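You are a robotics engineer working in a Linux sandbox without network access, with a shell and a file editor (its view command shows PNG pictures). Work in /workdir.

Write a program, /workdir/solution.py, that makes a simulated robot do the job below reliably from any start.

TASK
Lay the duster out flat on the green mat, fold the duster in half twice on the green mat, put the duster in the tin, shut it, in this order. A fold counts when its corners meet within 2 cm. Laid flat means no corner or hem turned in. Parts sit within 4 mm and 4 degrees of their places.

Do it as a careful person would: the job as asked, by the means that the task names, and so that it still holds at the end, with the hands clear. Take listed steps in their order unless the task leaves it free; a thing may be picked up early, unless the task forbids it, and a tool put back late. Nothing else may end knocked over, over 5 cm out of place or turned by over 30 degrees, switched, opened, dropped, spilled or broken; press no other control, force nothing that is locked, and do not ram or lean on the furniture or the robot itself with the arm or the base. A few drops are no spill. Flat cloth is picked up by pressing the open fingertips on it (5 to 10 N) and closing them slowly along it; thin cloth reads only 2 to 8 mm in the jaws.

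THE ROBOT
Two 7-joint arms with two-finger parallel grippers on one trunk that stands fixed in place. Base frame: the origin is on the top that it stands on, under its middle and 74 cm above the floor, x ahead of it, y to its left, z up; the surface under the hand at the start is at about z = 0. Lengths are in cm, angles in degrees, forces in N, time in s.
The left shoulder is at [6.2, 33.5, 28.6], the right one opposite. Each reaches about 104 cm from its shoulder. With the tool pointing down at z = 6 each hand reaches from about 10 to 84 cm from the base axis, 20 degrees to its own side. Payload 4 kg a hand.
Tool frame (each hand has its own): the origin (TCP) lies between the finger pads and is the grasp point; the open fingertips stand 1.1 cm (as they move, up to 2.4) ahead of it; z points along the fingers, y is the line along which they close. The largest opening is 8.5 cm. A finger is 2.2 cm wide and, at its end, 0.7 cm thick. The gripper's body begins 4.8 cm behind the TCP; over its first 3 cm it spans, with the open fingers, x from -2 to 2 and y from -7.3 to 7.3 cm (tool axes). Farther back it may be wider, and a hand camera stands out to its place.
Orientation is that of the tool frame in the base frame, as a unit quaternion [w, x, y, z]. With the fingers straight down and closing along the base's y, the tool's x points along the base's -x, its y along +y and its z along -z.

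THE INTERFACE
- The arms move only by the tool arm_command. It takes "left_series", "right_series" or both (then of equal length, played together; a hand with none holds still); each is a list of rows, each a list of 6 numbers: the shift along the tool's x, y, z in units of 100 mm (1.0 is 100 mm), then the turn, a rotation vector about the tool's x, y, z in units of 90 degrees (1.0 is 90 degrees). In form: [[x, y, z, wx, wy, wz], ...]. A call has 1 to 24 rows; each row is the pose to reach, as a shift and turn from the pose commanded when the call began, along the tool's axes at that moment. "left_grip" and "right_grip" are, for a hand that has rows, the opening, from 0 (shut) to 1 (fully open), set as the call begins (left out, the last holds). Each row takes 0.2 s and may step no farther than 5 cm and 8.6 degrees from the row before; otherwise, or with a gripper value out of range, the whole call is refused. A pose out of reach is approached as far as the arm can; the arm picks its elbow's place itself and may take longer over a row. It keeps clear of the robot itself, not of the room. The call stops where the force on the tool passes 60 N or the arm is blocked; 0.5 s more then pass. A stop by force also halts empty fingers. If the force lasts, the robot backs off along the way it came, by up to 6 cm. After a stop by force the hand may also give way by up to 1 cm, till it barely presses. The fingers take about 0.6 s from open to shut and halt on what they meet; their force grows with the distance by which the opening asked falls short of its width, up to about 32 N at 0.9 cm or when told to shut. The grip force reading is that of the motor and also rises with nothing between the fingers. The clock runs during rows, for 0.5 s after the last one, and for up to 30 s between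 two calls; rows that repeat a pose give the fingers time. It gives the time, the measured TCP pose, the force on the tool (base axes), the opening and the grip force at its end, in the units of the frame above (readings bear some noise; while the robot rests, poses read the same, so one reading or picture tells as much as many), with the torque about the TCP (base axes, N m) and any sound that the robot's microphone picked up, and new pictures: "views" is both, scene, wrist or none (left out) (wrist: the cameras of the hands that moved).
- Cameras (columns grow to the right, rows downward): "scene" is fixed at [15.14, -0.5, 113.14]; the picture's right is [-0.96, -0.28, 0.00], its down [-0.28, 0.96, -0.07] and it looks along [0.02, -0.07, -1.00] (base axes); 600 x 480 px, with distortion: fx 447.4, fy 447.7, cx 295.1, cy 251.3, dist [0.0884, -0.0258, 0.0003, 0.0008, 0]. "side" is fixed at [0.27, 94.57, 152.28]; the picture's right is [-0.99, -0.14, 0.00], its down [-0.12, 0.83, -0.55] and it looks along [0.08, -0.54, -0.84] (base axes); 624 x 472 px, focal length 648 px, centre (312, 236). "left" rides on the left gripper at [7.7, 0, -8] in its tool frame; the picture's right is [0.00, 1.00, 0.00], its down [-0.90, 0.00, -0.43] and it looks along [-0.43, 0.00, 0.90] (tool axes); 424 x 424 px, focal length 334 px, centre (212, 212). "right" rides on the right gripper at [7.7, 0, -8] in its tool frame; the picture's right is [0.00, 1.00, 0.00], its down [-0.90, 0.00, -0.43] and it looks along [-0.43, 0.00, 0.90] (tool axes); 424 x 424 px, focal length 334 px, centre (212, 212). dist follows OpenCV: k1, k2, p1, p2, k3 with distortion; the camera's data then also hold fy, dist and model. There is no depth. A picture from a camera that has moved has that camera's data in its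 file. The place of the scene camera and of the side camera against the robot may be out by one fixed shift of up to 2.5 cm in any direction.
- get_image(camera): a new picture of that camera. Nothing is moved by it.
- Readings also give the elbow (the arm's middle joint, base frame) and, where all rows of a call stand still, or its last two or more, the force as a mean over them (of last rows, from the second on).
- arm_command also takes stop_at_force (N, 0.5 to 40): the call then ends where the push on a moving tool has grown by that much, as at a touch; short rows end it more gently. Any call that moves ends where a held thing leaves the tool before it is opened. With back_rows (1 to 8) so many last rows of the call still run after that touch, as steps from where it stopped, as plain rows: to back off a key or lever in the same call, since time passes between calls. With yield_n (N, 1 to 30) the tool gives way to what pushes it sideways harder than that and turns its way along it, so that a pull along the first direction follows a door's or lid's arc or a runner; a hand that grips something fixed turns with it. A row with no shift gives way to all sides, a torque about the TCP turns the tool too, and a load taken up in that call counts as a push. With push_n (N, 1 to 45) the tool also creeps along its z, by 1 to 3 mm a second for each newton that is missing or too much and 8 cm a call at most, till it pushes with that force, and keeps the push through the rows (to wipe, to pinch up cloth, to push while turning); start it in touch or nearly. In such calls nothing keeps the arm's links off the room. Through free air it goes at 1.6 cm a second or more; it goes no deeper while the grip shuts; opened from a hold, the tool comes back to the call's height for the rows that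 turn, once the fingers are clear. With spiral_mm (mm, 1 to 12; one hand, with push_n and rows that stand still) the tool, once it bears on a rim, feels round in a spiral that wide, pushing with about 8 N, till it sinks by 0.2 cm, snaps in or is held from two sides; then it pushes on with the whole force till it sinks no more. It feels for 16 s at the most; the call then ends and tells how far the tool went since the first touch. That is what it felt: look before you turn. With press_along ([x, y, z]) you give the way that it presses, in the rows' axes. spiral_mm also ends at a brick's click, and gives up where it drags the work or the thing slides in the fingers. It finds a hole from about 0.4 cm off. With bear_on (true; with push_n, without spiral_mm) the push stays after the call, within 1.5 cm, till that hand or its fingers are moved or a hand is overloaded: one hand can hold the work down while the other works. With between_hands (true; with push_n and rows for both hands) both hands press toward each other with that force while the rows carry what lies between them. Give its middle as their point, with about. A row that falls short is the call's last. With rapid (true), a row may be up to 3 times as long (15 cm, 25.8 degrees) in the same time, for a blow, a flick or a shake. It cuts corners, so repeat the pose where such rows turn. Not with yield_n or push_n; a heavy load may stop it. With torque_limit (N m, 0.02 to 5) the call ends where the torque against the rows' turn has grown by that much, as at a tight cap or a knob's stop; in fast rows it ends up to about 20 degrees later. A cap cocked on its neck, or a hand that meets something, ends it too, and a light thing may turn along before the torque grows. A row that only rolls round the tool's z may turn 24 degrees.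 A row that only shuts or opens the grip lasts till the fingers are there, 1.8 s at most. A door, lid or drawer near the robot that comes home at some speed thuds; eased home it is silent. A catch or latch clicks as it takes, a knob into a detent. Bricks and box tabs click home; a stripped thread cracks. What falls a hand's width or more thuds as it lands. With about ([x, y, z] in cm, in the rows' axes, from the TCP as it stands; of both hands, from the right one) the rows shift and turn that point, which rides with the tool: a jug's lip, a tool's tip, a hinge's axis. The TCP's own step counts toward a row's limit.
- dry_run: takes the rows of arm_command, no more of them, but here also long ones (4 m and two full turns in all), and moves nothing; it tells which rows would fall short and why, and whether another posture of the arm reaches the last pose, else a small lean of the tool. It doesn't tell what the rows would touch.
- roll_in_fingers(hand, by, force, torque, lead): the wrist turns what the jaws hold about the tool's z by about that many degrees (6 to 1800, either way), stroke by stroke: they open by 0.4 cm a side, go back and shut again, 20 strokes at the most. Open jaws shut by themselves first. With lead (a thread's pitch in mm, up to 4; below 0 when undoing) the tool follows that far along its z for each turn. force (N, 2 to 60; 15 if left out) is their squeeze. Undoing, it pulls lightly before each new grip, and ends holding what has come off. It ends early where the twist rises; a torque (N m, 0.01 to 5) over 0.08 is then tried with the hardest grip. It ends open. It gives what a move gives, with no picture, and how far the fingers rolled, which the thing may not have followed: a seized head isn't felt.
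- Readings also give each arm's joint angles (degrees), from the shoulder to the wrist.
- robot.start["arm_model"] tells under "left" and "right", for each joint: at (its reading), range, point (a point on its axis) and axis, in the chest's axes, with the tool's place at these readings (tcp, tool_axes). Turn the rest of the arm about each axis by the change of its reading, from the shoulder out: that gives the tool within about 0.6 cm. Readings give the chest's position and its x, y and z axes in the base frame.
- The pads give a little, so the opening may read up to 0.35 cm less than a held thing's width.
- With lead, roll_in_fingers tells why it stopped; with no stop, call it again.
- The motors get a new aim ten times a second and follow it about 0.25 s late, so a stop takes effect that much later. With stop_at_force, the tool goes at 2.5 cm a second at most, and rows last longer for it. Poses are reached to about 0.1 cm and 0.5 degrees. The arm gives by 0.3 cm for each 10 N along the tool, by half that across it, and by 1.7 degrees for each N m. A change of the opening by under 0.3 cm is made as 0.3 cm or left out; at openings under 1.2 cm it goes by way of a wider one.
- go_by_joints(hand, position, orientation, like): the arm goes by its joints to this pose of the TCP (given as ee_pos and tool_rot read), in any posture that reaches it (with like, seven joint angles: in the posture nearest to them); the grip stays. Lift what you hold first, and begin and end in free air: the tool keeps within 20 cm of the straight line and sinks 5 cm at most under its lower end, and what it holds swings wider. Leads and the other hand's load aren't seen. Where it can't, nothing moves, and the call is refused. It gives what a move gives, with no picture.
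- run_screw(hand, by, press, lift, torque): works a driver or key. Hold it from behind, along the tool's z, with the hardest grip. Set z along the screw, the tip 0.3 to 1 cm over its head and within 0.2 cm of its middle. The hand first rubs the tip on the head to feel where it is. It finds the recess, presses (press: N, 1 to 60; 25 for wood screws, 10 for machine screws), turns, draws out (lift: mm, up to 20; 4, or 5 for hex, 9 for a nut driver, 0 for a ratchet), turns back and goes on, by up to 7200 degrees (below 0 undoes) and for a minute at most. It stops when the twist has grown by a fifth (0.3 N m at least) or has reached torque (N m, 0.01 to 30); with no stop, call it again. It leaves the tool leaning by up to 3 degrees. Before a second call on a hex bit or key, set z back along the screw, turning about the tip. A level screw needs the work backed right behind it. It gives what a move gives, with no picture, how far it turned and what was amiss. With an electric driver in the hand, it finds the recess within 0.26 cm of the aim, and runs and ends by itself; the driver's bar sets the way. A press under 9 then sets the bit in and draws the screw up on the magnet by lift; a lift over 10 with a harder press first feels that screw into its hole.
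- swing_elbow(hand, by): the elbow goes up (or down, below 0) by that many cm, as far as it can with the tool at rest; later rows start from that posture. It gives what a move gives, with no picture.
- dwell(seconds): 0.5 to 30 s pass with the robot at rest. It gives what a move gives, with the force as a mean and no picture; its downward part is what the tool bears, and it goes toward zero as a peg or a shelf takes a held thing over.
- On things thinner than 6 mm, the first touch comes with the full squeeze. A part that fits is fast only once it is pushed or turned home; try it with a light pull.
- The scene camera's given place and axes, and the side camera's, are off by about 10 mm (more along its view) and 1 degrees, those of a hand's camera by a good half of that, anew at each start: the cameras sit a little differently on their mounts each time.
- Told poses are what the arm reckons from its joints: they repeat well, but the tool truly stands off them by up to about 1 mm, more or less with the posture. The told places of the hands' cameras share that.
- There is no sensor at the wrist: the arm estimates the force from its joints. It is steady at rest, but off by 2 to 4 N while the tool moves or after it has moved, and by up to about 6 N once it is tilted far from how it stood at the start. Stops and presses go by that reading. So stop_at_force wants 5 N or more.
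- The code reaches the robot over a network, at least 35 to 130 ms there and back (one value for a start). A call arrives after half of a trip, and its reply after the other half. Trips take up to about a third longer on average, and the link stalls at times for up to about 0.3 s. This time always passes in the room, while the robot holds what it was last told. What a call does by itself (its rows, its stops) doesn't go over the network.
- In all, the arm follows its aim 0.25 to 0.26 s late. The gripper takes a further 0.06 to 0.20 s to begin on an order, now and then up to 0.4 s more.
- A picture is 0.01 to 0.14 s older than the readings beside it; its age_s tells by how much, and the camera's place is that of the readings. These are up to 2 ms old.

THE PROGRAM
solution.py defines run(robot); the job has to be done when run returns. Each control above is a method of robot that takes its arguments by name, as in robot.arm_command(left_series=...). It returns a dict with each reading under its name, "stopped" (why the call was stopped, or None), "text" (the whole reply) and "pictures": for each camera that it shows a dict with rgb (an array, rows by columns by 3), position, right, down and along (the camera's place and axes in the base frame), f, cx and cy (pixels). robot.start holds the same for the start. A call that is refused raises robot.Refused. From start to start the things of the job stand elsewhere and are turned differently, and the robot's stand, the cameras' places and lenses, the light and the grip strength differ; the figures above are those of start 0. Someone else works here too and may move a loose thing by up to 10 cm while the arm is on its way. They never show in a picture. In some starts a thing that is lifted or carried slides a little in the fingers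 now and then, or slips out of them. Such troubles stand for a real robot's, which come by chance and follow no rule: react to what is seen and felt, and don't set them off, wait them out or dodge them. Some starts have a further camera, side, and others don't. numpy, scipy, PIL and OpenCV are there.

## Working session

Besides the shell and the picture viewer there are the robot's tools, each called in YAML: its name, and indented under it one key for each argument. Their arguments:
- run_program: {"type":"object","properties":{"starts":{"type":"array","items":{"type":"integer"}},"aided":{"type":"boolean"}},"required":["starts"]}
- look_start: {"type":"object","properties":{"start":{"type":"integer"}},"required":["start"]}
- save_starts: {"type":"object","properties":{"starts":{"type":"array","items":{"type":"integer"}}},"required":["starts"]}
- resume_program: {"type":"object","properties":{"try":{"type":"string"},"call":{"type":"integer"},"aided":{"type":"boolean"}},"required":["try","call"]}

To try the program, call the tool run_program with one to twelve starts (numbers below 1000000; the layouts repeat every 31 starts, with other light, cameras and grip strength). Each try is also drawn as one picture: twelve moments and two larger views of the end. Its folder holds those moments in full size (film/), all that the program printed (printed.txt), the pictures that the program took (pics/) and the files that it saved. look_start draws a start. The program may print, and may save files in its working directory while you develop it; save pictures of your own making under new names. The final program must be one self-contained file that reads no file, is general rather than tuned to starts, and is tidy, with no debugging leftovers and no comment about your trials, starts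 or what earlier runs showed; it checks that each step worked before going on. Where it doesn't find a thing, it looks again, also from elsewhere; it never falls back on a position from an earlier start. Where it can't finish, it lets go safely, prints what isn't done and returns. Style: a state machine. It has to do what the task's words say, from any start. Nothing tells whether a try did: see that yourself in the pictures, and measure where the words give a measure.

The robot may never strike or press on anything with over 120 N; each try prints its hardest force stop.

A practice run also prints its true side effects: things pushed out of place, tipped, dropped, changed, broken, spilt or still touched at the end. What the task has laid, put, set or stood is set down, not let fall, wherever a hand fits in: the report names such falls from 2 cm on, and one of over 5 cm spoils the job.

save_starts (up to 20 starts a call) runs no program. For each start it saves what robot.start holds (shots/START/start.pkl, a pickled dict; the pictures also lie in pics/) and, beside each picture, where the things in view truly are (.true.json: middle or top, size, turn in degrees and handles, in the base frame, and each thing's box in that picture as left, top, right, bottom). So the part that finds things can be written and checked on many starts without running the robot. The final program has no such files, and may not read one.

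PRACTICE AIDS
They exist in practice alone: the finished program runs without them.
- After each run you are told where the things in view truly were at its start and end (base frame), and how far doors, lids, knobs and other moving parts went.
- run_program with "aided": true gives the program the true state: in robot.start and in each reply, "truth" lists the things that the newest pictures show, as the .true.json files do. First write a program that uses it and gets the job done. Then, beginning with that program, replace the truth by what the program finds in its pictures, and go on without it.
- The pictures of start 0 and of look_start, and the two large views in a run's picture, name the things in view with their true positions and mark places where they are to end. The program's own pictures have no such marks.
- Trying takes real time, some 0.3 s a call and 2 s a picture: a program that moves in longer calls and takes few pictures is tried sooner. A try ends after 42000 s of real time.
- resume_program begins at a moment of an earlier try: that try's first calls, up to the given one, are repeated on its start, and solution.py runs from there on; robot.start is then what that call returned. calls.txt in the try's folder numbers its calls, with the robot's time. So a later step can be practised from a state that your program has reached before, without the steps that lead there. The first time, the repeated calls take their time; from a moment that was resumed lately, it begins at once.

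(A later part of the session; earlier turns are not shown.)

```bash
cd /workdir && cat dev/core.py dev/hands.py dev/flat.py
```

```text
from collections import namedtuple
from itertools import product

import cv2
import numpy as np
from scipy.ndimage import gaussian_filter1d, maximum_filter1d
from scipy.optimize import least_squares, minimize
from scipy.spatial.transform import Rotation as Rot

# ---------------------------------------------------------------- geometry

HANDS = ("left", "right")
OTHER = {"left": "right", "right": "left"}
SHOULDER = {"left": np.array([6.0, 33.0, 28.6]), "right": np.array([6.0, -33.0, 28.6])}
UPPER_ARM, FOREARM, WRIST_TO_TCP = 42.1, 31.5, 31.0
TCP_TO_TIP = 2.3
FULL_OPENING, FINGER = 8.5, 0.7
SAFE_GAP = 2.5
UP = np.array([0, 0, 1.0, 0, 0, 0])

# Balls that enclose the hand: x, y, z in the tool frame, and radius.
HAND_BALLS = np.array([
    [0, 1.8, 0.6, 1.3], [0, -1.8, 0.6, 1.3], [0, 2.4, -2.2, 1.7], [0, -2.4, -2.2, 1.7],
    [0, 4.6, -6.3, 2.5], [0, -4.6, -6.3, 2.5], [0, 0, -6.3, 2.8], [0, 0, -11, 4.4], [-4.2, 0, -10.5, 2.6],
    [7.9, 0, -9.3, 2.2], [4.8, 2.6, -15, 2.7], [4.8, -2.6, -15, 2.7],
    [0, 0, -17.5, 4.3], [0, 0, -24, 4.3], [0, 0, -31, 5.5]])

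# The robot's fixed parts as rods: one end, other end, radius.
FIXED_RODS = [((6, 33, 0), (6, 33, 16), 4.8), ((6, -33, 0), (6, -33, 16), 4.8),
              ((6, 33, 16), (6, 33, 29), 6.2), ((6, -33, 16), (6, -33, 29), 6.2),
              ((0, 0, -1), (0, 0, 0), 5.6), ((0, 0, 0), (0, 0, 9), 3.2), ((6.6, -2.2, 12), (6.6, 2.2, 12), 1.5),
              ((6.6, 2.2, 12), (-10, 2.2, 12), 1.5), ((6.6, -2.2, 12), (-10, -2.2, 12), 1.5),
              ((0, 0, 12), (-16, 0, 74), 2.8)]


def unit(deg):
    return np.array([np.cos(np.radians(deg)), np.sin(np.radians(deg))])


def heading(v):
    return np.degrees(np.arctan2(v[1], v[0]))


def nearest(angle, to, period=360):
    return to + (angle - to + period / 2) % period - period / 2


def dist(a, b):
    return float(np.linalg.norm(np.asarray(a, float) - b))


def pose(xy, z, yaw, lean=0.0, toward=0.0):
    """Fingertip place, heading of the hand's camera side, and lean of the hand's body."""
    return np.r_[xy[0], xy[1], z, yaw, lean * unit(toward)]


def turned(p, xy, turn):
    """Pose p, taken level to another place and turned about the upright."""
    return pose(xy, p[2], p[3] + turn, np.hypot(*p[4:]), heading(p[4:]) + turn)


def lean_matrix(p):
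    return Rot.from_rotvec(np.c_[-p[:, 5], p[:, 4], np.zeros(len(p))], degrees=True).as_matrix()


def frames(poses):
    """TCP places and tool rotations of poses."""
    p = np.atleast_2d(poses)
    turn = Rot.from_euler("z", p[:, 3:4], degrees=True).as_matrix() * [1, -1, -1]
    rot = lean_matrix(p) @ turn
    return p[:, :3] - TCP_TO_TIP * rot[:, :, 2], rot


def posture(hand, poses):
    """Elbow-up joint angles (degrees, signs of the left arm), elbows and wrists of poses."""
    tcp, rot = frames(poses)
    wrist = tcp - WRIST_TO_TCP * rot[:, :, 2]
    v = wrist - SHOULDER[hand]
    span = np.linalg.norm(v, axis=1)
    swing = np.arctan2(v[:, 1], v[:, 0])
    bend = np.arccos(np.clip((span**2 - UPPER_ARM**2 - FOREARM**2) / (2 * UPPER_ARM * FOREARM), -1, 1))
    lift = np.arccos(v[:, 2] / span) - np.arctan2(FOREARM * np.sin(bend), UPPER_ARM + FOREARM * np.cos(bend))
    upper = Rot.from_euler("ZY", np.c_[swing, lift]).as_matrix()[:, :, 2]
    m = Rot.from_euler("ZY", np.c_[swing, lift + bend]).as_matrix().transpose(0, 2, 1) @ (rot * [-1, -1, 1])
    angles = np.c_[-swing, lift, 0 * lift, bend, np.arctan2(m[:, 1, 2], m[:, 0, 2]),
                   np.arccos(np.clip(m[:, 2, 2], -1, 1)), np.arctan2(m[:, 2, 1], -m[:, 2, 0])]
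    angles = np.degrees(angles)
    angles[:, 6] = nearest(angles[:, 6], -angles[:, 0] - np.atleast_2d(poses)[:, 3])
    return angles, SHOULDER[hand] + UPPER_ARM * upper, wrist


def foresee(hand, angles, poses):
    """Joint angles and elbows along poses, each reached with the least motion of the joints, as the arm does it."""
    signs = [-1, 1, 1, 1, 1, 1, 1]
    q, course = np.radians(angles) * signs, []
    for wrist, goal in zip(posture(hand, poses)[2], frames(poses)[1] * [-1, -1, 1]):
        for _ in range(2):
            rot, axes = np.eye(3), []
            for k, angle in enumerate(q):
                axes.append(rot[:, 2 - k % 2])
                rot = Rot.from_rotvec(angle * axes[-1]).as_matrix() @ rot
            elbow, fore = SHOULDER[hand] + UPPER_ARM * axes[2], FOREARM * axes[4]
            levers = [elbow + fore - SHOULDER[hand]] * 3 + [fore] + [0 * fore] * 3
            error = np.r_[wrist - elbow - fore, Rot.from_matrix(goal @ rot.T).as_rotvec()]
            q = q + np.linalg.pinv(np.c_[np.cross(axes, levers), axes].T) @ error
        course.append(np.r_[np.degrees(q) * signs, elbow])
    return np.hsplit(np.array(course), [7])


def unwound(hand, poses):
    """Poses with their yaw counted so that the last joint is within half a turn of its middle."""
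    p = np.array(poses, float)
    p[..., 3] += 360 * np.round(posture(hand, p)[0][:, 6] / 360).reshape(p.shape[:-1])
    return p


def roll_excess(hand, xy, yaw):
    """By how much an upright hand's yaw has to change for its last joint to stay well within range."""
    roll = posture(hand, pose(xy, 10, yaw))[0][0, 6]
    return roll - np.clip(roll, -155, 155)


def joint_margin(hand, poses):
    """Degrees left to the nearest joint limit or awkward posture."""
    q = posture(hand, poses)[0]
    return np.min([141 - q[:, 3], q[:, 3] - 15, q[:, 5] - 8, 114 - q[:, 5],
                   170 - abs(q[:, 6]), 110 - abs(q[:, 4])], axis=0)


def arm_balls(hand, poses, elbow=None):
    """Centres (pose, ball, xyz) and radii of balls round the hand, forearm and upper arm."""
    tcp, rot = frames(poses)
    _, guess, wrist = posture(hand, poses)
    elbow = guess if elbow is None else np.atleast_2d(elbow)
    parts = [tcp[:, None] + np.einsum("nij,bj->nbi", rot, HAND_BALLS[:, :3]),
             np.stack([wrist + (elbow - wrist) * t for t in (0.25, 0.5, 0.75, 1)], 1),
             np.stack([elbow + (SHOULDER[hand] - elbow) * t for t in (0.2, 0.4, 0.6)], 1)]
    return np.concatenate(parts, 1), np.r_[HAND_BALLS[:, 3], 4.5, 4.5, 5.5, 6.5, 6.0, 5.5, 5.5]


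def rod_distance(points, a, b):
    a, ab = np.asarray(a, float), np.subtract(b, a)
    t = np.clip((points - a) @ ab / (ab @ ab), 0, 1)
    return np.linalg.norm(points - a - t[..., None] * ab, axis=-1)


def ball_gap(first, second):
    (a, ra), (b, rb) = first, second
    gaps = np.linalg.norm(a[:, :, None] - b[:, None], axis=-1) - ra[:, None] - rb
    return gaps.min(axis=(1, 2))


class Rect:
    """A rectangle that lies level, with the height of its top."""

    def __init__(self, centre, yaw, size, top=0.0):
        self.centre, self.yaw, self.top = np.array(centre[:2], float), float(yaw), top
        self.size = np.broadcast_to(np.asarray(size, float), 2)

    def axes(self):
        return np.array([unit(self.yaw), unit(self.yaw + 90)])

    def at(self, u, v):
        return self.centre + np.array([u, v]) @ self.axes()

    def facing(self, yaw):
        """The same rectangle, with its first axis the one nearest to yaw."""
        quarters = round((nearest(self.yaw, yaw, 90) - self.yaw) / 90)
        return Rect(self.centre, self.yaw + 90 * quarters, np.roll(self.size, quarters), self.top)

    def corners(self):
        return np.array([self.at(*(self.size / 2 * s)) for s in ((1, 1), (-1, 1), (-1, -1), (1, -1))])

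    def rim(self, count=3):
        """Points round the outline, so many to a side."""
        corners = self.corners()
        return np.vstack([np.linspace(a, b, count, endpoint=False) for a, b in zip(corners, np.roll(corners, -1, 0))])

    def outside(self, xy):
        """Signed distance of points from the outline, below zero inside."""
        d = abs((np.asarray(xy)[..., :2] - self.centre) @ self.axes().T) - self.size / 2
        return np.linalg.norm(np.maximum(d, 0), axis=-1) + np.minimum(d.max(axis=-1), 0)

    def gap(self, points):
        return np.hypot(np.maximum(self.outside(points), 0), np.maximum(points[..., 2] - self.top, 0))


def clearance(hand, poses, boxes=()):
    """Smallest gap of the arm to the table, the robot's fixed parts, its own upper arm and boxes."""
    centres, radii = arm_balls(hand, poses)
    n = len(HAND_BALLS)
    gaps = [(centres[:, 2:, 2] - radii[2:]).min(1) + 1.0,
            ball_gap((centres[:, :n - 1], radii[:n - 1]), (centres[:, -3:], radii[-3:]))]
    gaps += [(rod_distance(centres[:, :-2], a, b) - r - radii[:-2]).min(1) for a, b, r in FIXED_RODS]
    gaps += [(box.gap(centres) - radii).min(1) for box in boxes]
    return np.min(gaps, axis=0)


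def room_for(hand, poses, boxes, other=None):
    """Gap (cm) of poses to everything, the other arm's balls included; limits count as gaps."""
    gaps = [clearance(hand, poses, boxes), 1 + joint_margin(hand, poses) / 3,
            (56 - np.linalg.norm(np.atleast_2d(poses)[:, 4:], axis=1)) / 4]
    if other is not None:
        gaps.append(ball_gap(arm_balls(hand, poses), other))
    return np.min(gaps, axis=0)


SWERVES = np.array([(0, 0, 0, yaw, x, y) for yaw in range(-40, 41, 20) for x in range(-40, 41, 8)
                    for y in range(-40, 41, 8) if np.hypot(x, y) <= 42], float)
SWERVE_COST = ((SWERVES / [1, 1, 1, 40, 24, 24])**2).sum(1)
SWERVE_STEP = (SWERVES[:, None, 3:] - SWERVES[:, 3:]) / [20, 8, 8]
SWERVE_STEP = np.where(abs(SWERVE_STEP).max(-1) > 1, np.inf, 0.4 * (SWERVE_STEP**2).sum(-1))


def swerve(hand, poses, boxes, other, fixed_end):
    """Leans and turns the hand along a fingertip path as little as keeps the arm clear."""
    cost, came_from = np.where(SWERVE_COST == 0, 0, np.inf), []
    for i in range(1, len(poses)):
        beside = other and (other[0][[min(i, len(other[0]) - 1)]], other[1])
        room = room_for(hand, poses[i] + SWERVES, boxes, beside)
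        total = cost[:, None] + SWERVE_STEP
        came_from.append(total.argmin(0))
        cost = total.min(0) + SWERVE_COST + 3 * np.maximum(SAFE_GAP - room, 0)**2
    chosen = [SWERVE_COST.argmin() if fixed_end else cost.argmin()]
    for back in came_from[::-1]:
        chosen.append(back[chosen[-1]])
    offsets = SWERVES[chosen[::-1]]
    offsets[1:-1] = (offsets[:-2] + 2 * offsets[1:-1] + offsets[2:]) / 4
    return poses + offsets


# ---------------------------------------------------------------- taking hold of cloth

# How far in from the edge the fingers stand, their opening and push, by how much the ridge that they gather is
# turned from the inward direction, whether one finger stands beside the cloth, and how thick the cloth lies under
# the other. Two fingers on the cloth gather its top layer alone; a finger beside it gathers all layers.
Pinch = namedtuple("Pinch", "depth opening push askew beside layers", defaults=[0, False, 0.0])
ON_TOP = Pinch(3.0, 3.6, 7.5)
AT_HEM = Pinch(2.0, 3.6, 7.5)
AT_CORNER = Pinch(1.7, 4.0, 7.0, 45, True)
AT_STRIP = Pinch(1.4, 4.4, 8.0, 90, True, 0.33)
AT_PACKET = Pinch(1.3, 4.6, 9.0, 90, True, 0.65)
PRESSING = Pinch(4.0, 0.6, 5.0)
LEANS = np.array([pose((0, 0), 0, 0, lean, toward) for lean in (12, 26) for toward in range(0, 360, 45)] + [0 * UP])


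class Hands:
    """The ways in which a hand takes, carries and lets go of cloth."""

    def __init__(self, arms, eyes, scene):
        self.arms, self.eyes, self.scene = arms, eyes, scene

    def options(self, hand, tip, pinch, later=()):
        """Poses with both fingertips level for a pinch at a tip, the best first, and their costs.

        later holds the (place, turn) pairs that the hand is to go on to.
        """
        spot, axis = tip.place + pinch.depth * unit(tip.inward), tip.inward + pinch.askew
        twists = (0, -10, 10) if pinch.beside else (0, -12, 12, -24, 24)
        side, twist, lean = np.array(list(product((0, 180), twists, range(-22, 33, 6)))).T
        heights = 0.3 + self.scene.support(spot) + 1.1 * np.sin(np.radians(abs(lean)))
        poses = unwound(hand, [pose(spot, z, axis + s + t, l, axis + t) for z, s, t, l in zip(heights, side, twist, lean)])
        room = np.minimum(room_for(hand, poses, self.arms.boxes), room_for(hand, poses + 9 * UP, self.arms.boxes) + 1)
        cost = (twist / 24)**2 + (lean / 14)**2 + (pinch.beside and abs(pinch.askew) < 90) * (np.minimum(lean, 0) / 6)**2
        cost = cost + 2 * np.maximum(1.5 - room, 0)**2
        for (xy, turn), yaw in product(later, np.unique(poses[:, 3])):
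            ends = pose(xy, 2.5, yaw + turn) + LEANS
            cramped = max(2 - room_for(hand, ends, self.arms.boxes).max(), 0)
            cost[poses[:, 3] == yaw] += (roll_excess(hand, xy, yaw + turn) / 8)**2 + cramped**2 / 2
        return poses[cost.argsort()], np.sort(cost)

    def nearer_hand(self, tip, pinch, later, rather):
        """The hand that can best work alone at a tip, its pose there and the cost of that."""
        best = {hand: [column[0] for column in self.options(hand, tip, pinch, later)] for hand in HANDS}
        hand = min(HANDS, key=lambda h: best[h][1] + 2 * (h != rather))
        return hand, *best[hand]

    def hover(self, hand, p, opening):
        """Takes the hand over pose p, with its camera nearly above the fingertips' place, and looks."""
        over = np.array([p + pose(-back * unit(p[3]), 11, 0) for back in (5, 2.5, 0)])
        room = room_for(hand, over, self.arms.boxes, self.arms.balls(OTHER[hand]))
        self.arms.travel(hand, over[np.minimum(room, 1.5).argmax()], grip={hand: opening})
        return Outline([self.eyes.snap(hand, close=True)], p[:2], 9)

    def take(self, hand, p, tip, pinch, outline):
        """Looks again at a tip of the outline and pinches the cloth there."""
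        for attempt in range(3):
            close = self.hover(hand, p, pinch.opening)
            again = close.tip_near(tip.place, 2.5) if tip.quality > 0 else None
            if again is not None:
                p = p + pose(again.place - tip.place, 0, 0)
                tip = again
            elif attempt == 0 and not self.arms.holds(OTHER[hand]) and close.differs(outline):
                raise Trouble("the duster is not where it was")
            deeper = p + pose(0.3 * attempt * unit(tip.inward) * (not pinch.layers), 0, 0)
            held = self.arms.pinch(hand, deeper, pinch.opening, pinch.push + attempt,
                                   tip.inward if pinch.layers else None, pinch.layers + 0.12 * attempt * bool(pinch.layers))
            if held and (self.arms.width(hand) > pinch.layers or attempt == 2):
                return
            self.arms.hold([hand], 2, grip={hand: pinch.opening})
            self.arms.move({hand: [p + UP, p + pose(-2 * unit(tip.inward), 1, 0), p + 6 * UP]}, step=1.5)
        raise Trouble("the duster does not come into the fingers")

    def carry(self, routes, step=2.5, **options):
        """Moves hands that hold the duster, and makes sure that they still do."""
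        arrived = self.arms.glide(routes, fixed_end=False, step=step, **options)
        if not all(self.arms.holds(hand) for hand in routes):
            raise Trouble("the duster slipped out of the fingers")
        if not arrived:
            raise Trouble("the hands were stopped on their way")

    def let_go(self, hand):
        """Sets held cloth down, spreads it with the opening fingers and lifts the hand."""
        p, push = self.arms.where(hand), 4 + np.clip(self.arms.force(hand)[2], -1, 4)
        self.arms.touch(hand, p - UP * (p[2] + 0.4))
        self.arms.press(hand, [self.arms.where(hand)] * 4, push, grip={hand: 4.0})
        self.lift(hand)

    def lift(self, *hands):
        self.arms.glide({hand: self.arms.where(hand) + 10 * UP for hand in hands}, fixed_end=False)


class Pair:
    """Both hands holding the duster, on a line that runs from the right hand to the left."""

    def __init__(self, hands, tips, pinches, later):
        """Plans the grips; later holds, by hand, the (place, turn) pairs that it is to go on to."""
        self.hands, self.arms, self.tips, self.pinches = hands, hands.arms, tips, pinches
        self.along = nearest(heading(tips["left"].place - tips["right"].place), 45)
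        (lefts, left_cost), (rights, right_cost) = (hands.options(h, tips[h], pinches[h], later[h]) for h in HANDS)
        i, k, apart = np.indices((10, 10, 3)).reshape(3, -1) * [[1], [1], [12]]
        leaning = rights[k] + np.outer(apart, pose((0, 0), 0, 0, 1, self.along + 180))
        gaps = [ball_gap(arm_balls("left", lefts[i] + z * UP), arm_balls("right", leaning)) for z in (0, 9)]
        cramped = np.maximum(1.5 - np.min(gaps + [room_for("right", leaning, self.arms.boxes) + 1], axis=0), 0)
        cost = left_cost[i] + right_cost[k] + 2 * cramped**2 + (apart / 16)**2
        best = cost.argmin()
        self.cost, self.apart, self.poses = cost[best], apart[best], {"left": lefts[i[best]], "right": rights[k[best]]}

    def take(self, outline):
        arms = self.arms
        self.hands.scene.park("left")
        self.hands.take("right", self.poses["right"], self.tips["right"], self.pinches["right"], outline)
        self.hands.carry({"right": arms.where("right") + pose((0, 0), 0.4, 0, self.apart, self.along + 180)})
        self.hands.take("left", self.poses["left"], self.tips["left"], self.pinches["left"], outline)
        left, right = (arms.where(hand) for hand in HANDS)
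        self.middle, self.span = (left + right)[:2] / 2, dist(left[:2], right[:2])
        self.along = nearest(heading((left - right)[:2]), self.along)
        self.yaws = {"left": left[3] - self.along, "right": right[3] - self.along}
        self.apart = np.clip(1.5 * (20 - self.span), 0, 16)

    def routes(self, stops):
        """Poses for stops of (middle, height, heading of the line, lean to its left)."""
        return {hand: [pose(middle + side * self.span / 2 * unit(along), z, along + self.yaws[hand], lean, along + 90)
                       + pose((0, 0), 0, 0, side * self.apart, along) for middle, z, along, lean in stops]
                for hand, side in (("left", 1), ("right", -1))}

    def go(self, stops, **options):
        self.hands.carry(self.routes(stops), **options)
        self.middle, _, self.along, _ = stops[-1]

    def stretch(self, most):
        """Draws the hands apart till the cloth between them is taut."""
        goal = self.arms.where("left") + pose((most - self.span) * unit(self.along), 0, 0)
        self.arms.move({"left": goal}, step=0.35, stop_at_force=5)
        self.span = dist(*(self.arms.where(hand)[:2] for hand in HANDS))
        self.apart = np.clip(1.5 * (20 - self.span), 0, 16)

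    def release(self, ahead=0.0):
        """Opens the fingers a little, strokes the freed edge down to the line's left and lifts the hands."""
        self.arms.hold(HANDS, 3, grip=dict.fromkeys(HANDS, 2.3))
        if ahead:
            way = unit(self.along + 90)
            self.arms.glide({hand: [self.arms.where(hand) * (1 - UP) + pose(d * way, z, 0) for d, z in ((1.5, 1.0), (ahead, 0.7))]
                             for hand in HANDS}, fixed_end=False, step=1.2)
        self.hands.lift(*HANDS)


# ---------------------------------------------------------------- laying flat

POSTS = (((6, 33), 4.7), ((0, 0), 5.4), ((6, -33), 4.7))
# The edge that the fingers hold ends so far ahead of them.
FLOP = 4.5
# Distance before the end and height of the hands on their way down; the lower hem first skims the table.
LAY_PATH = ((32, 30), (31, 24.8), (26, 23.2), (21, 20), (15, 15), (8, 9), (2.5, 4.2), (0, 2.0))
# Places against the mat's middle, each with the height at which hanging cloth passes it.
DRAG_PATH = (((6, -22), 38), ((9, -10), 25), ((15, 1), 13), ((16.5, 13), 1.2))


def spare(sheet, mat):
    """How far (cm) a sheet lies inside the mat and off the robot's feet."""
    feet = [sheet.outside(np.array(centre)) - radius for centre, radius in POSTS]
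    return min(0.5 - mat.outside(sheet.corners()).max(), *feet)


def resting_place(sheet, mat):
    """The place on the mat that has room for a sheet and takes the least turning."""
    def cost(v):
        room = min(spare(Rect(v[:2], v[2], sheet.size), mat), 1.5)
        return ((v[2] - sheet.yaw) / 40)**2 + dist(v[:2], sheet.centre) / 200 - room

    starts = [np.r_[mat.centre, sheet.yaw + turn] for turn in (-30, 0, 30)]
    fits = [minimize(cost, v, method="Nelder-Mead", options={"initial_simplex": v + np.eye(4, 3) * 3, "xatol": 0.05})
            for v in starts]
    v = min(fits, key=lambda fit: fit.fun).x
    return Rect(v[:2], v[2], sheet.size)


class Spreader:
    """Opens the duster and places it on the mat."""

    def __init__(self, hands):
        self.hands, self.arms, self.scene = hands, hands.arms, hands.scene

    def trail(self, hand, inward, hanging):
        """Draws the cloth that one hand holds over the mat, so that it trails behind and opens."""
        start = self.arms.where(hand)
        route, place, facing = [start + UP * (max(38 - start[2], 0) if hanging else 0.4)], start[:2], inward
        for spot, z in DRAG_PATH[0 if hanging else 1:]:
            spot = self.scene.mat.at(*spot)
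            facing = nearest(heading(place - spot) if len(route) > hanging else self.scene.mat.yaw - 105, facing)
            yaw = start[3] + facing - inward
            route.append(pose(spot, z if hanging else 1.2, yaw + roll_excess(hand, spot, yaw)))
            place = spot
        self.hands.carry({hand: route})
        self.hands.let_go(hand)

    def drag(self, outline, attempt):
        """Takes the duster by one point and trails it: flat where it lies before the mat, else hanging."""
        mat, tin = self.scene.mat, self.scene.tin
        way = unit(mat.yaw + 75)
        tips = outline.tips + [outline.farthest(heading(way) + turn) for turn in (0, -90, 180, 90)]
        hanging = attempt > 1 or (outline.centre - mat.centre) @ way > -15 or tin.outside(outline.rim).min() < 0.5
        if tin.outside(outline.centre) < 0:
            tips = [Tip(tin.centre - ON_TOP.depth * unit(tin.yaw), tin.yaw, 0)]
            self.scene.mind(self.scene.lid)
        plans = []
        for tip in tips:
            later = [(mat.at(*DRAG_PATH[-1][0]), nearest(mat.yaw - 97 - tip.inward, 0))]
            hand, p, cost = self.hands.nearer_hand(tip, ON_TOP, later, "left")
            plans.append((cost - 3 * tip.quality - (0 if hanging else tip.place @ way), hand, p, tip))
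        plans.sort(key=lambda plan: plan[0])
        _, hand, p, tip = plans[attempt % 2 if hanging and len(plans) > 1 else 0]
        self.scene.park(OTHER[hand])
        self.hands.take(hand, p, tip, ON_TOP, outline)
        self.trail(hand, tip.inward, hanging)
        self.scene.mind(tin, self.scene.lid)
        self.scene.duster = mat.at(11, -2)

    def plan_lay(self, outline, gentle, skip):
        """A pair of tips to lift the duster by: the best but for skip, or None if there is none."""
        tips = outline.tips + [outline.farthest(direction) for direction in range(0, 360, 45)]
        lines = []
        for right, left in product(tips, repeat=2):
            line = left.place - right.place
            along, length = nearest(heading(line), 45), np.linalg.norm(line)
            if 12 < length < SIDE + 2 and -55 < along < 130:
                side = np.sign(cross(line, outline.centre - right.place))
                askew = nearest(np.array([right.inward - side * 45, left.inward - side * 135]), along) - along
                merit = (right.quality + 0.1) * (left.quality + 0.1) * np.exp(-askew @ askew / 60**2)
                lines.append((merit * min(length / SIDE, 1)**2 * (1 if side > 0 else 0.3), along, {"left": left, "right": right}))
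        plans = []
        for merit, along, tips in sorted(lines, key=lambda line: -line[0])[:8]:
            pinches, later, sheet = {}, {}, self.laying_place()
            for hand, side in zip(HANDS, (1, -1)):
                off = nearest(along + 90 + side * 90 - tips[hand].inward, 0)
                square = tips[hand].quality > 0.3 and 15 < abs(off) < 85 and not gentle
                pinches[hand] = AT_CORNER._replace(askew=45 * np.sign(off)) if square else ON_TOP._replace(askew=off)
                later[hand] = [(sheet.at(side * 12.8, SIDE / 2), sheet.yaw - along + off - pinches[hand].askew)]
            pair = Pair(self.hands, tips, pinches, later)
            if pair.cost < 14:
                plans.append((merit * np.exp(-pair.cost / 8), pair))
        return sorted(plans, key=lambda plan: -plan[0])[skip % len(plans)][1] if plans else None

    def laying_place(self):
        """Where both hands have room to lay the duster down: over the mat's far edge."""
        return Rect(self.scene.mat.at(8, -3.5), self.scene.mat.yaw + 14, SIDE)

    def lay(self, outline, pair):
        """Lifts the duster by two tips till it hangs, stretches it and trails it down."""
        sheet, along = self.laying_place(), pair.along
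        pair.take(outline)
        pair.span = min(pair.span, 22.5)
        pair.go([(pair.middle, 5, pair.along, 0)])
        for hand in HANDS:
            pair.yaws[hand] += nearest(along - pair.tips[hand].inward - pair.pinches[hand].askew, 0, 180) + pair.along - along
        stops = [(sheet.at(0, SIDE / 2 - FLOP - before), z, sheet.yaw, 0) for before, z in LAY_PATH]
        pair.go([(pair.middle, 20, pair.along, 0), (sheet.at(2, -12), 34, sheet.yaw, 0)])
        pair.stretch(27)
        pair.go(stops[:1])
        pair.go(stops[1:], step=1.8)
        pair.release(5.0)
        self.scene.duster = sheet.centre

    def tug(self, outline, tip, shift, turn=0.0, curl=1.0):
        """Slides a tip along under the pressing fingertips, then strokes outward over what curls up there."""
        arms, end = self.arms, tip.place + shift + PRESSING.depth * unit(tip.inward + turn)
        hand, p, _ = self.hands.nearer_hand(tip, PRESSING, [(end, turn)], "right")
        self.scene.park(OTHER[hand])
        if self.hands.hover(hand, p, PRESSING.opening).differs(outline):
            raise Trouble("the duster is not where it was")
        push = arms.bear_on(hand, p, PRESSING.opening, PRESSING.push) + PRESSING.push
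        rows = arms.steer({hand: turned(arms.where(hand), end, turn)}, fixed_end=False)
        arms.press(hand, arms.trace(rows, 1.5, 6)[hand], push)
        raised = arms.where(hand) + 0.35 * UP
        stroke = arms.trace({hand: [raised, raised - pose((PRESSING.depth + curl + 0.5) * unit(tip.inward + turn), 0, 0)]}, 0.9)
        arms.play({hand: stroke[hand][:1 + np.cumprod(arms.margin(stroke)[1:] > 0.8).sum()]})
        self.hands.lift(hand)
        self.scene.duster = outline.centre + shift / 2

    def smooth(self, outline, sheet, tips, skip):
        """Draws the duster out where it falls shortest, at a corner or at the middle of a side."""
        tips = tips + [Tip(outline.rim_toward(outline.centre, way), way + 180, 0) for way in sheet.yaw + np.arange(0, 360, 90)]
        short = np.repeat([DIAGONAL, SIDE], 4) / 2 - [dist(tip.place, outline.centre) for tip in tips]
        across = short + short[[2, 3, 0, 1, 6, 7, 4, 5]]
        costs = [self.hands.nearer_hand(tip, PRESSING, (), "right")[2] / 4 + 0.3 * unit(tip.inward)[1] for tip in tips]
        k = np.argsort(costs - across - short / 2)[skip]
        self.tug(outline, tips[k], -across[k] * unit(tips[k].inward), curl=min(across[k], 3))

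    def place(self, outline, sheet, tips):
        """Slides the flat duster wholly onto the mat, by the corner that has the longest way out."""
        goal = resting_place(sheet, self.scene.mat)
        shifts = goal.corners() - [tip.place for tip in tips]
        k = np.argmin([shift @ unit(tip.inward) - np.linalg.norm(shift) / 2 for shift, tip in zip(shifts, tips)])
        self.tug(outline, tips[k], shifts[k], goal.yaw - sheet.yaw)
```

```bash
cd /workdir && cat dev/arms.py dev/cloth.py dev/eyes.py
```

```text
# ---------------------------------------------------------------- arms

MIRROR = {"left": np.ones(7), "right": np.array([-1, 1, -1, 1, -1, 1, -1])}
JOINT_LIMITS = np.array([175, 126, 175, 145, 175, 117, 175])
ELBOW_ROOM = 14.0
SWING_HEIGHT = 16.0


class Trouble(Exception):
    """A step did not go as planned."""


class Arms:
    """Moves both hands through poses given in the base frame."""

    def __init__(self, robot):
        self.robot, self.reading = robot, robot.start
        self.boxes, self.shut = [], dict.fromkeys(HANDS, False)

    def tcp(self, hand):
        w, x, y, z = self.reading[hand + "_tool_rot"]
        return np.array(self.reading[hand + "_ee_pos"], float), Rot.from_quat([x, y, z, w]).as_matrix()

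    def width(self, hand):
        return self.reading[hand + "_grip_width"]

    def holds(self, hand):
        """Whether the fingers are shut on something."""
        return self.shut[hand] and self.width(hand) > 0.015

    def force(self, hand):
        return np.array(self.reading[hand + "_wrist_force"], float)

    def where(self, hand):
        """The hand's pose, with its yaw counted the way the last joint has turned."""
        place, rot = self.tcp(hand)
        p = pose(place + TCP_TO_TIP * rot[:, 2], place[2] + TCP_TO_TIP * rot[2, 2], 0,
                 np.degrees(np.arccos(np.clip(-rot[2, 2], -1, 1))), heading(-rot[:, 2]))
        p[3] = heading((lean_matrix(p[None])[0].T @ rot)[:, 0])
        q = posture(hand, p)[0][0]
        turned = self.reading[hand + "_joint angles"][6] * MIRROR[hand][6]
        p[3] += 360 * np.round((q[6] - turned) / 360)
        return p

    def balls(self, hand):
        return arm_balls(hand, self.where(hand), self.reading[hand + "_elbow"])

    def trace(self, routes, step=3.5, turn=7.5):
        """Evenly spaced poses from where the hands are through their waypoints."""
        ways = {h: [self.where(h)] + list(np.atleast_2d(r)) for h, r in routes.items()}
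        legs = max(map(len, ways.values()))
        ways = np.array([w + w[-1:] * (legs - len(w)) for w in ways.values()])
        rows = []
        for a, b in zip(ways.swapaxes(0, 1)[:-1], ways.swapaxes(0, 1)[1:]):
            lean = np.linalg.norm(np.vstack([a, b])[:, 4:], axis=1).max()
            spin = np.linalg.norm((b - a)[:, 3:], axis=1).max() * (1 + lean / 220)
            shift = np.linalg.norm((b - a)[:, :3], axis=1).max() + TCP_TO_TIP * np.radians(spin) / 2
            n = int(np.ceil(max(shift / step, spin / turn, 1)))
            rows += [a + (b - a) * k / n for k in range(1, n + 1)]
        return dict(zip(routes, np.array(rows).swapaxes(0, 1)))

    def series(self, hand, poses):
        place, rot = self.tcp(hand)
        places, rots = frames(poses)
        turns = Rot.from_matrix(rot.T @ rots).as_rotvec(degrees=True)
        return np.c_[(places - place) @ rot / 10, turns / 90].tolist()

    def play(self, rows, grip=None, views="none", **options):
        """Runs rows of poses, in as many calls as they need; False if a call was stopped."""
        count = len(next(iter(rows.values())))
        self.shut.update({h: opening == 0 for h, opening in (grip or {}).items()})
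        for part in np.array_split(np.arange(count), -(-count // 24)):
            call = {h + "_series": self.series(h, r[part]) for h, r in rows.items()}
            call.update({h + "_grip": opening / FULL_OPENING for h, opening in (grip or {}).items()})
            self.reading = self.robot.arm_command(views=views if part[-1] == count - 1 else "none", **call, **options)
            stopped = self.reading["stopped"] or ""
            self.shut.update({h: False for h in rows if "thing left the tool" in stopped and h + " hand" in stopped})
            if stopped or "out of reach" in self.reading["text"]:
                return False
        return True

    def move(self, routes, step=3.5, turn=7.5, **options):
        return self.play(self.trace(routes, step, turn), **options)

    def hold(self, hands, rows, **options):
        return self.play({h: np.tile(self.where(h), (rows, 1)) for h in hands}, **options)

    def margin(self, rows):
        """Smallest gap (cm) along rows of poses; near joint limits count as small gaps."""
        balls = {h: arm_balls(h, rows[h]) if h in rows else self.balls(h) for h in HANDS}
        gaps = [ball_gap(balls["left"], balls["right"])]
        for hand, poses in rows.items():
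            gaps += [clearance(hand, poses, self.boxes), 1 + joint_margin(hand, poses) / 3]
        return np.min(gaps, axis=0)

    def steer(self, routes, fixed_end=True, step=2.5):
        """Poses along the routes, with the hands leaned and turned where they lack room."""
        plain = {h: np.vstack([self.where(h), r]) for h, r in self.trace(routes, step, 7.5).items()}
        rows = dict(plain)
        for mind_other in (False, True):
            for hand in rows:
                other = arm_balls(OTHER[hand], rows[OTHER[hand]]) if OTHER[hand] in rows else self.balls(OTHER[hand])
                if OTHER[hand] in rows and not mind_other:
                    other = None
                if room_for(hand, rows[hand], self.boxes, other)[2:].min(initial=np.inf) < SAFE_GAP - 0.7:
                    rows[hand] = swerve(hand, plain[hand], self.boxes, other, fixed_end)
        return {h: r[1:] for h, r in rows.items()}

    def set_posture(self, hand, p):
        """Takes the arm to pose p with its elbow straight up."""
        place, rot = frames(p)
        angles = posture(hand, p)[0][0] * MIRROR[hand]
        x, y, z, w = Rot.from_matrix(rot[0]).as_quat()
        self.reading = self.robot.go_by_joints(hand=hand, position=place[0].tolist(),
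                                               orientation=[float(w), float(x), float(y), float(z)],
                                               like=angles.tolist())

    def touch(self, hand, p, force=5):
        """Lowers a hand toward pose p till it meets something; False if it meets nothing."""
        return not self.move({hand: p}, step=0.5, stop_at_force=force)

    def press(self, hand, poses, push, **options):
        """Runs rows of poses with the hand pushing straight down."""
        return self.play({hand: np.array(poses)}, push_n=float(np.clip(push, 2, 40)),
                         press_along=(-self.tcp(hand)[1][2]).tolist(), **options)

    def bear_on(self, hand, p, opening, push):
        """Sets the fingertips on what lies at pose p; gives the force reading that stands for no push."""
        self.move({hand: [p + 4 * UP, p + UP]}, step=2.5, grip={hand: opening})
        zero = np.clip(self.force(hand)[2], -1, 4)
        self.touch(hand, p - 1.6 * UP)
        self.press(hand, [self.where(hand)] * 2, zero + push)
        return zero

    def pinch(self, hand, p, opening, push, inward=None, layers=0.0):
        """Presses the open fingertips down at pose p and closes them along what they stand on.

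        If inward is given, the finger on that side stays where it is, on layers (cm) that lie above the other finger.
        """
        def tilt(width):
            return pose((0, 0), 0, 0, -np.degrees(layers / (width + FINGER)), heading(across))

        across = unit(p[3] + 90) * (0 if inward is None else np.sign(unit(p[3] + 90) @ unit(inward)))
        zero = self.bear_on(hand, p + tilt(opening), opening, push)
        for width in np.linspace(opening, 1.4, 2 if inward is None else 5)[1:]:
            row = self.where(hand) + pose(across * (self.width(hand) - width) / 2, 0, 0) + tilt(width) - tilt(self.width(hand))
            self.press(hand, [row] * 3, zero + push, grip={hand: width})
        self.press(hand, [self.where(hand)] * 3, zero + 4, grip={hand: 0.5})
        self.press(hand, [self.where(hand) + pose(0.15 * unit(p[3]), 0, 0)] * 3, zero + 3, grip={hand: 0})
        self.hold([hand], 1)
        self.move({hand: self.where(hand) + 0.6 * UP})
        return self.holds(hand)

    def glide(self, routes, fixed_end=True, step=3.5, **options):
        """Moves along routes with the hands leaned as they need; a way without room is refused."""
        rows = self.trace(self.steer(routes, fixed_end, step), 4.4, 7.9)
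        if self.margin(rows)[2:].min(initial=np.inf) < -1.0:
            raise Trouble("there is no room for the arms")
        return self.play(rows, **options)

    def strain(self, hand, poses):
        """Whether the elbow would come near a wall along poses, and whether it would stray from being straight up."""
        angles, elbows = foresee(hand, self.reading[hand + "_joint angles"] * MIRROR[hand], poses)
        _, lift, roll, *_ = angles[-1]
        return (min(box.gap(elbows).min() for box in self.boxes) < ELBOW_ROOM,
                abs(roll) > np.clip(25 + 1.5 * lift, 25, 70) or (abs(angles) > JOINT_LIMITS - 2).any())

    def swing(self, hand, goal, **options):
        """Takes an empty hand to a pose by the arm's joints, which sets the elbow straight again."""
        start = self.where(hand)
        if start[2] < SWING_HEIGHT - 1:
            self.glide({hand: start + UP * (SWING_HEIGHT - start[2])}, fixed_end=False)
        try:
            self.set_posture(hand, goal + UP * max(SWING_HEIGHT - goal[2], 0))
        except self.robot.Refused:
            return False
        return self.glide({hand: goal}, **options)

    def way(self, hand, goal, height=11.0):
        """Rows from a hand to a pose, over what stands on the table and round the robot."""
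        start = self.where(hand)
        near = dist(start[:2], goal[:2]) < 7
        rise, drop = (p + UP * max(0 if near else height - p[2], 0) for p in (start, goal))
        middle, best = (rise + drop) / 2, None
        for x, y, z in ((0, 0, 0), (10, 0, 6), (20, 0, 8), (10, -12, 6), (10, 12, 6), (0, 0, 16)):
            route = [rise, middle + [x, y, z, 0, 0, 0], drop, goal]
            route = [b for a, b in zip([start] + route, route) if dist(a, b) > 0.01] or [goal]
            rows = self.trace(self.steer({hand: route}, step=4.0), 4.4, 7.9)
            gaps = self.margin(rows)
            merit = gaps[1:].min(initial=SAFE_GAP) - min(gaps[0], gaps[-1], SAFE_GAP)
            if best is None or merit > best[0]:
                best = merit, rows if gaps[1:].min(initial=SAFE_GAP) > -1.0 else None
            if merit > -1.2:
                break
        return best[1]

    def travel(self, hand, goal, **options):
        """Takes an empty hand to a pose."""
        rows = self.way(hand, goal)
        if rows and not any(self.strain(hand, rows[hand])) and self.play(rows, **options):
            return
        if not self.swing(hand, goal, **options):
            rows = self.way(hand, goal)
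            if not rows or self.strain(hand, rows[hand])[0] or not self.play(rows, **options):
                raise Trouble(f"the {hand} hand does not get through")


# ---------------------------------------------------------------- the duster's outline

SIDE = 27.8
DIAGONAL = 39.1
RIM_STEP = 0.1


class Tip:
    """A point of the outline that juts out; quality tells how much it looks like a plain corner."""

    def __init__(self, place, inward, quality):
        self.place, self.inward, self.quality = place, inward, quality


def line_through(points):
    """Middle of points and their direction, from the first to the last."""
    middle = points.mean(0)
    along = np.linalg.svd(points - middle, full_matrices=False)[2][0]
    return middle, along * np.sign(along @ (points[-1] - points[0]))


def cross(a, b):
    return a[..., 0] * b[..., 1] - a[..., 1] * b[..., 0]


class Outline(Chart):
    """The duster as seen from above: its rim, anticlockwise in even steps, and its tips."""

    def __init__(self, sights, centre, reach, z=0.3):
        super().__init__(sights, "yellow", centre, reach, RIM_STEP, z)
        self.keep_largest(RIM_STEP)
        self.tips, self.open = [], np.zeros(len(self.rim), bool)
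        if self.area > 4:
            rim = gaussian_filter1d(self.rim[::-1], 1.5, axis=0, mode="wrap")
            walked = np.r_[0, np.linalg.norm(np.diff(rim, axis=0), axis=1).cumsum()]
            self.rim = np.c_[tuple(np.interp(np.arange(0, walked[-1], RIM_STEP), walked, c) for c in rim.T)]
            self.open = self.read(cv2.erode(np.uint8(self.seen | self.mask), self.disc(0.4), borderValue=0), self.rim) > 0
            self.centre = self.xy[self.mask].mean(0)
            self.find_tips()

    def stretch(self, first, last):
        return np.arange(first, last) % len(self.rim)

    def find_tips(self):
        before, after = self.rim - np.roll(self.rim, 12, 0), np.roll(self.rim, -12, 0) - self.rim
        turn = np.degrees(np.arctan2(cross(before, after), (before * after).sum(1)))
        for i in np.flatnonzero((turn > 32) & (turn == maximum_filter1d(turn, 25, mode="wrap"))):
            if not self.open[self.stretch(i - 20, i + 20)].all():
                continue
            (a, to_tip), (b, away) = (line_through(self.rim[self.stretch(i + k, i + k + 17)]) for k in (-21, 5))
            angle = 180 - np.degrees(np.arctan2(cross(to_tip, away), to_tip @ away))
            apex = a + to_tip * cross(b - a, away) / max(cross(to_tip, away), 0.2)
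            blunt = np.linalg.norm(self.rim[self.stretch(i - 5, i + 6)] - apex, axis=1).min()
            quality = np.exp(-((angle - 88) / 26)**2 - (max(blunt - 0.2, 0) / 0.3)**2)
            self.tips.append(Tip(apex if blunt < 0.4 else self.rim[i], heading(away - to_tip), quality))

    def fit(self, size):
        """The rectangle of a size whose sides follow most of the outline without cutting through it."""
        rim, half = self.rim[self.open | (self.open.sum() < 30)][::3], np.asarray(size) / 2
        tries = []
        for yaw in range(0, 180, 2):
            axes = np.array([unit(yaw), unit(yaw + 90)])
            along = self.rim @ axes.T
            tries += [Rect(np.array(c) @ axes, yaw, size) for c in product(*zip(along.min(0) + half, along.max(0) - half))]
        gaps = np.array([rect.outside(rim) for rect in tries])
        best = tries[(np.exp(-(gaps / 0.5)**2) - 2 * (gaps > 0.8)).sum(1).argmax()]
        v = least_squares(lambda v: Rect(v[:2], v[2], size).outside(rim), np.r_[best.centre, best.yaw],
                          loss="cauchy", f_scale=0.3, max_nfev=20).x
        return Rect(v[:2], v[2], size)

    def tip_near(self, place, within):
        """The most corner-like tip near a place, if there is one."""
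        return max((t for t in self.tips if dist(t.place, place) < within), key=lambda t: t.quality, default=None)

    def corner_tips(self, rect):
        """The tips at a rectangle's corners; where none is seen, the corner or the outline's nearest point stands in."""
        tips = []
        for k, corner in enumerate(rect.corners()):
            tip, gaps = self.tip_near(corner, 3.5), np.linalg.norm(self.rim - corner, axis=1)
            place = tip.place if tip else self.rim[gaps.argmin()] if self.open[gaps.argmin()] else corner
            tips.append(Tip(place, rect.yaw + 225 + 90 * k, tip.quality + 0.01 if tip else 0))
        return tips

    def share(self, rect):
        """The duster's area against a rectangle's, counting what is hidden of the rectangle as covered."""
        hidden = ~self.seen & ~self.mask & (rect.outside(self.xy) < 0)
        return (self.area + hidden.sum() * self.cell**2) / rect.size.prod()

    def farthest(self, direction):
        """The point of the outline that lies farthest in a direction."""
        place = self.rim[(self.rim @ unit(direction)).argmax()]
        return Tip(place, heading(self.centre - place), 0)

    def rim_toward(self, place, direction):
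        """Where a line from a place inside the outline leaves it."""
        offsets = self.rim - place
        return self.rim[(offsets @ unit(direction) / np.linalg.norm(offsets, axis=1)).argmax()]

    def misfit(self, rect):
        """How far (cm) the outline falls short of a rectangle at the most, and how far it juts out of it."""
        gaps = rect.outside(self.rim[self.open])
        return -gaps.min(initial=0), gaps.max(initial=0)

    def flaws(self, tips):
        """By how much (cm) the diagonals between four tips fall short, and the outline bulges beyond them."""
        corners = np.array([tip.place for tip in tips])
        sides = np.roll(corners, -1, 0) - corners
        beyond = cross(self.rim[self.open][:, None] - corners, sides) / np.maximum(np.linalg.norm(sides, axis=1), 1)
        return DIAGONAL - np.linalg.norm(corners[:2] - corners[2:], axis=1).min(), beyond.max(initial=0)

    def differs(self, earlier):
        """Whether this outline, as far as it is seen, is not where an earlier one was."""
        rims = [self.rim[self.open][::5], earlier.rim[earlier.open][::5]]
        rims[1] = rims[1][self.read(cv2.erode(np.uint8(self.seen), self.disc(1.0)), rims[1]) > 0]
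        rims[0] = rims[0][earlier.read(cv2.erode(np.uint8(earlier.seen), self.disc(1.0)), rims[0]) > 0]
        if not len(self.rim):
            return True
        gaps = np.hstack([np.linalg.norm(a[:, None] - b[::3], axis=-1).min(1) for a, b in zip(rims, (earlier.rim, self.rim))])
        return len(gaps) > 0 and np.mean(gaps > 1.5) > 0.35


# ---------------------------------------------------------------- looking

class Eyes:
    """Takes pictures, from wherever a thing can be seen best."""

    def __init__(self, robot, arms):
        self.robot, self.arms = robot, arms
        self.gains = {name: white_gains(p["rgb"]) for name, p in robot.start["pictures"].items()}
        self.fixes = {name: np.zeros(6) for name in self.gains}

    def hiding(self, but=None):
        """Balls round the robot's parts, except for one hand."""
        parts = [FIXED_BALLS]
        for hand in HANDS:
            centres, radii = self.arms.balls(hand)
            first = len(HAND_BALLS) if hand == but else 0
            parts.append((centres[0, first:], radii[first:]))
        return np.vstack([c for c, _ in parts]), np.hstack([r for _, r in parts])

    def snap(self, camera, close=False):
        if camera in HANDS:
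            self.arms.hold([camera], 1, views="wrist")
            picture, opening = self.arms.reading["pictures"][camera], self.arms.width(camera)
        else:
            picture, opening = self.robot.get_image(camera=camera)["pictures"][camera], None
        return Sight(picture, self.gains[camera], self.fixes[camera], ((), ()) if close else self.hiding(camera), opening)

    def viewpoint(self, hand, xy, height, reach, yaw=None):
        """The pose from which a hand's camera best sees a round place on the table."""
        poses = np.array([pose((0, 0), 0, y, lean, y) for y in range(0, 360, 15) for lean in (-32, -20, -8, 4, 16)])
        tcp, rot = frames(poses)
        eye, aim = tcp + rot @ CAMERA_PLACE, rot @ CAMERA_AIM
        wanted = np.r_[xy[:2], 0] + aim * height / aim[:, 2:]
        poses[:, :3] = wanted - eye
        poses = unwound(hand, poses)
        ring = np.array([np.r_[xy[:2] + reach * unit(a), 0] for a in range(0, 360, 30)])
        other = self.arms.balls(OTHER[hand])
        centres, radii = np.vstack([FIXED_BALLS[0], other[0][0]]), np.r_[FIXED_BALLS[1], other[1]]
        hidden = [np.mean([(rod_distance(centres, e, p) < radii).any() for p in ring]) for e in wanted]
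        here = self.arms.where(hand)
        turn = abs(poses[:, 3] - here[3]) / 150 if yaw is None else abs(nearest(poses[:, 3], yaw) - yaw) / 30
        cost = (2 * np.maximum(SAFE_GAP + 1 - room_for(hand, poses, self.arms.boxes, other), 0) + turn
                + 3 * np.array(hidden) + np.degrees(np.arccos(-aim[:, 2])) / 20
                + np.maximum(abs(posture(hand, poses)[0][:, 6]) - 130, 0) / 10)
        return poses[cost.argmin()]

    def look(self, hand, xy, height, reach=10.0, yaw=None):
        self.arms.travel(hand, self.viewpoint(hand, xy, height, reach, yaw), grip={hand: FULL_OPENING})
        return self.snap(hand)
```

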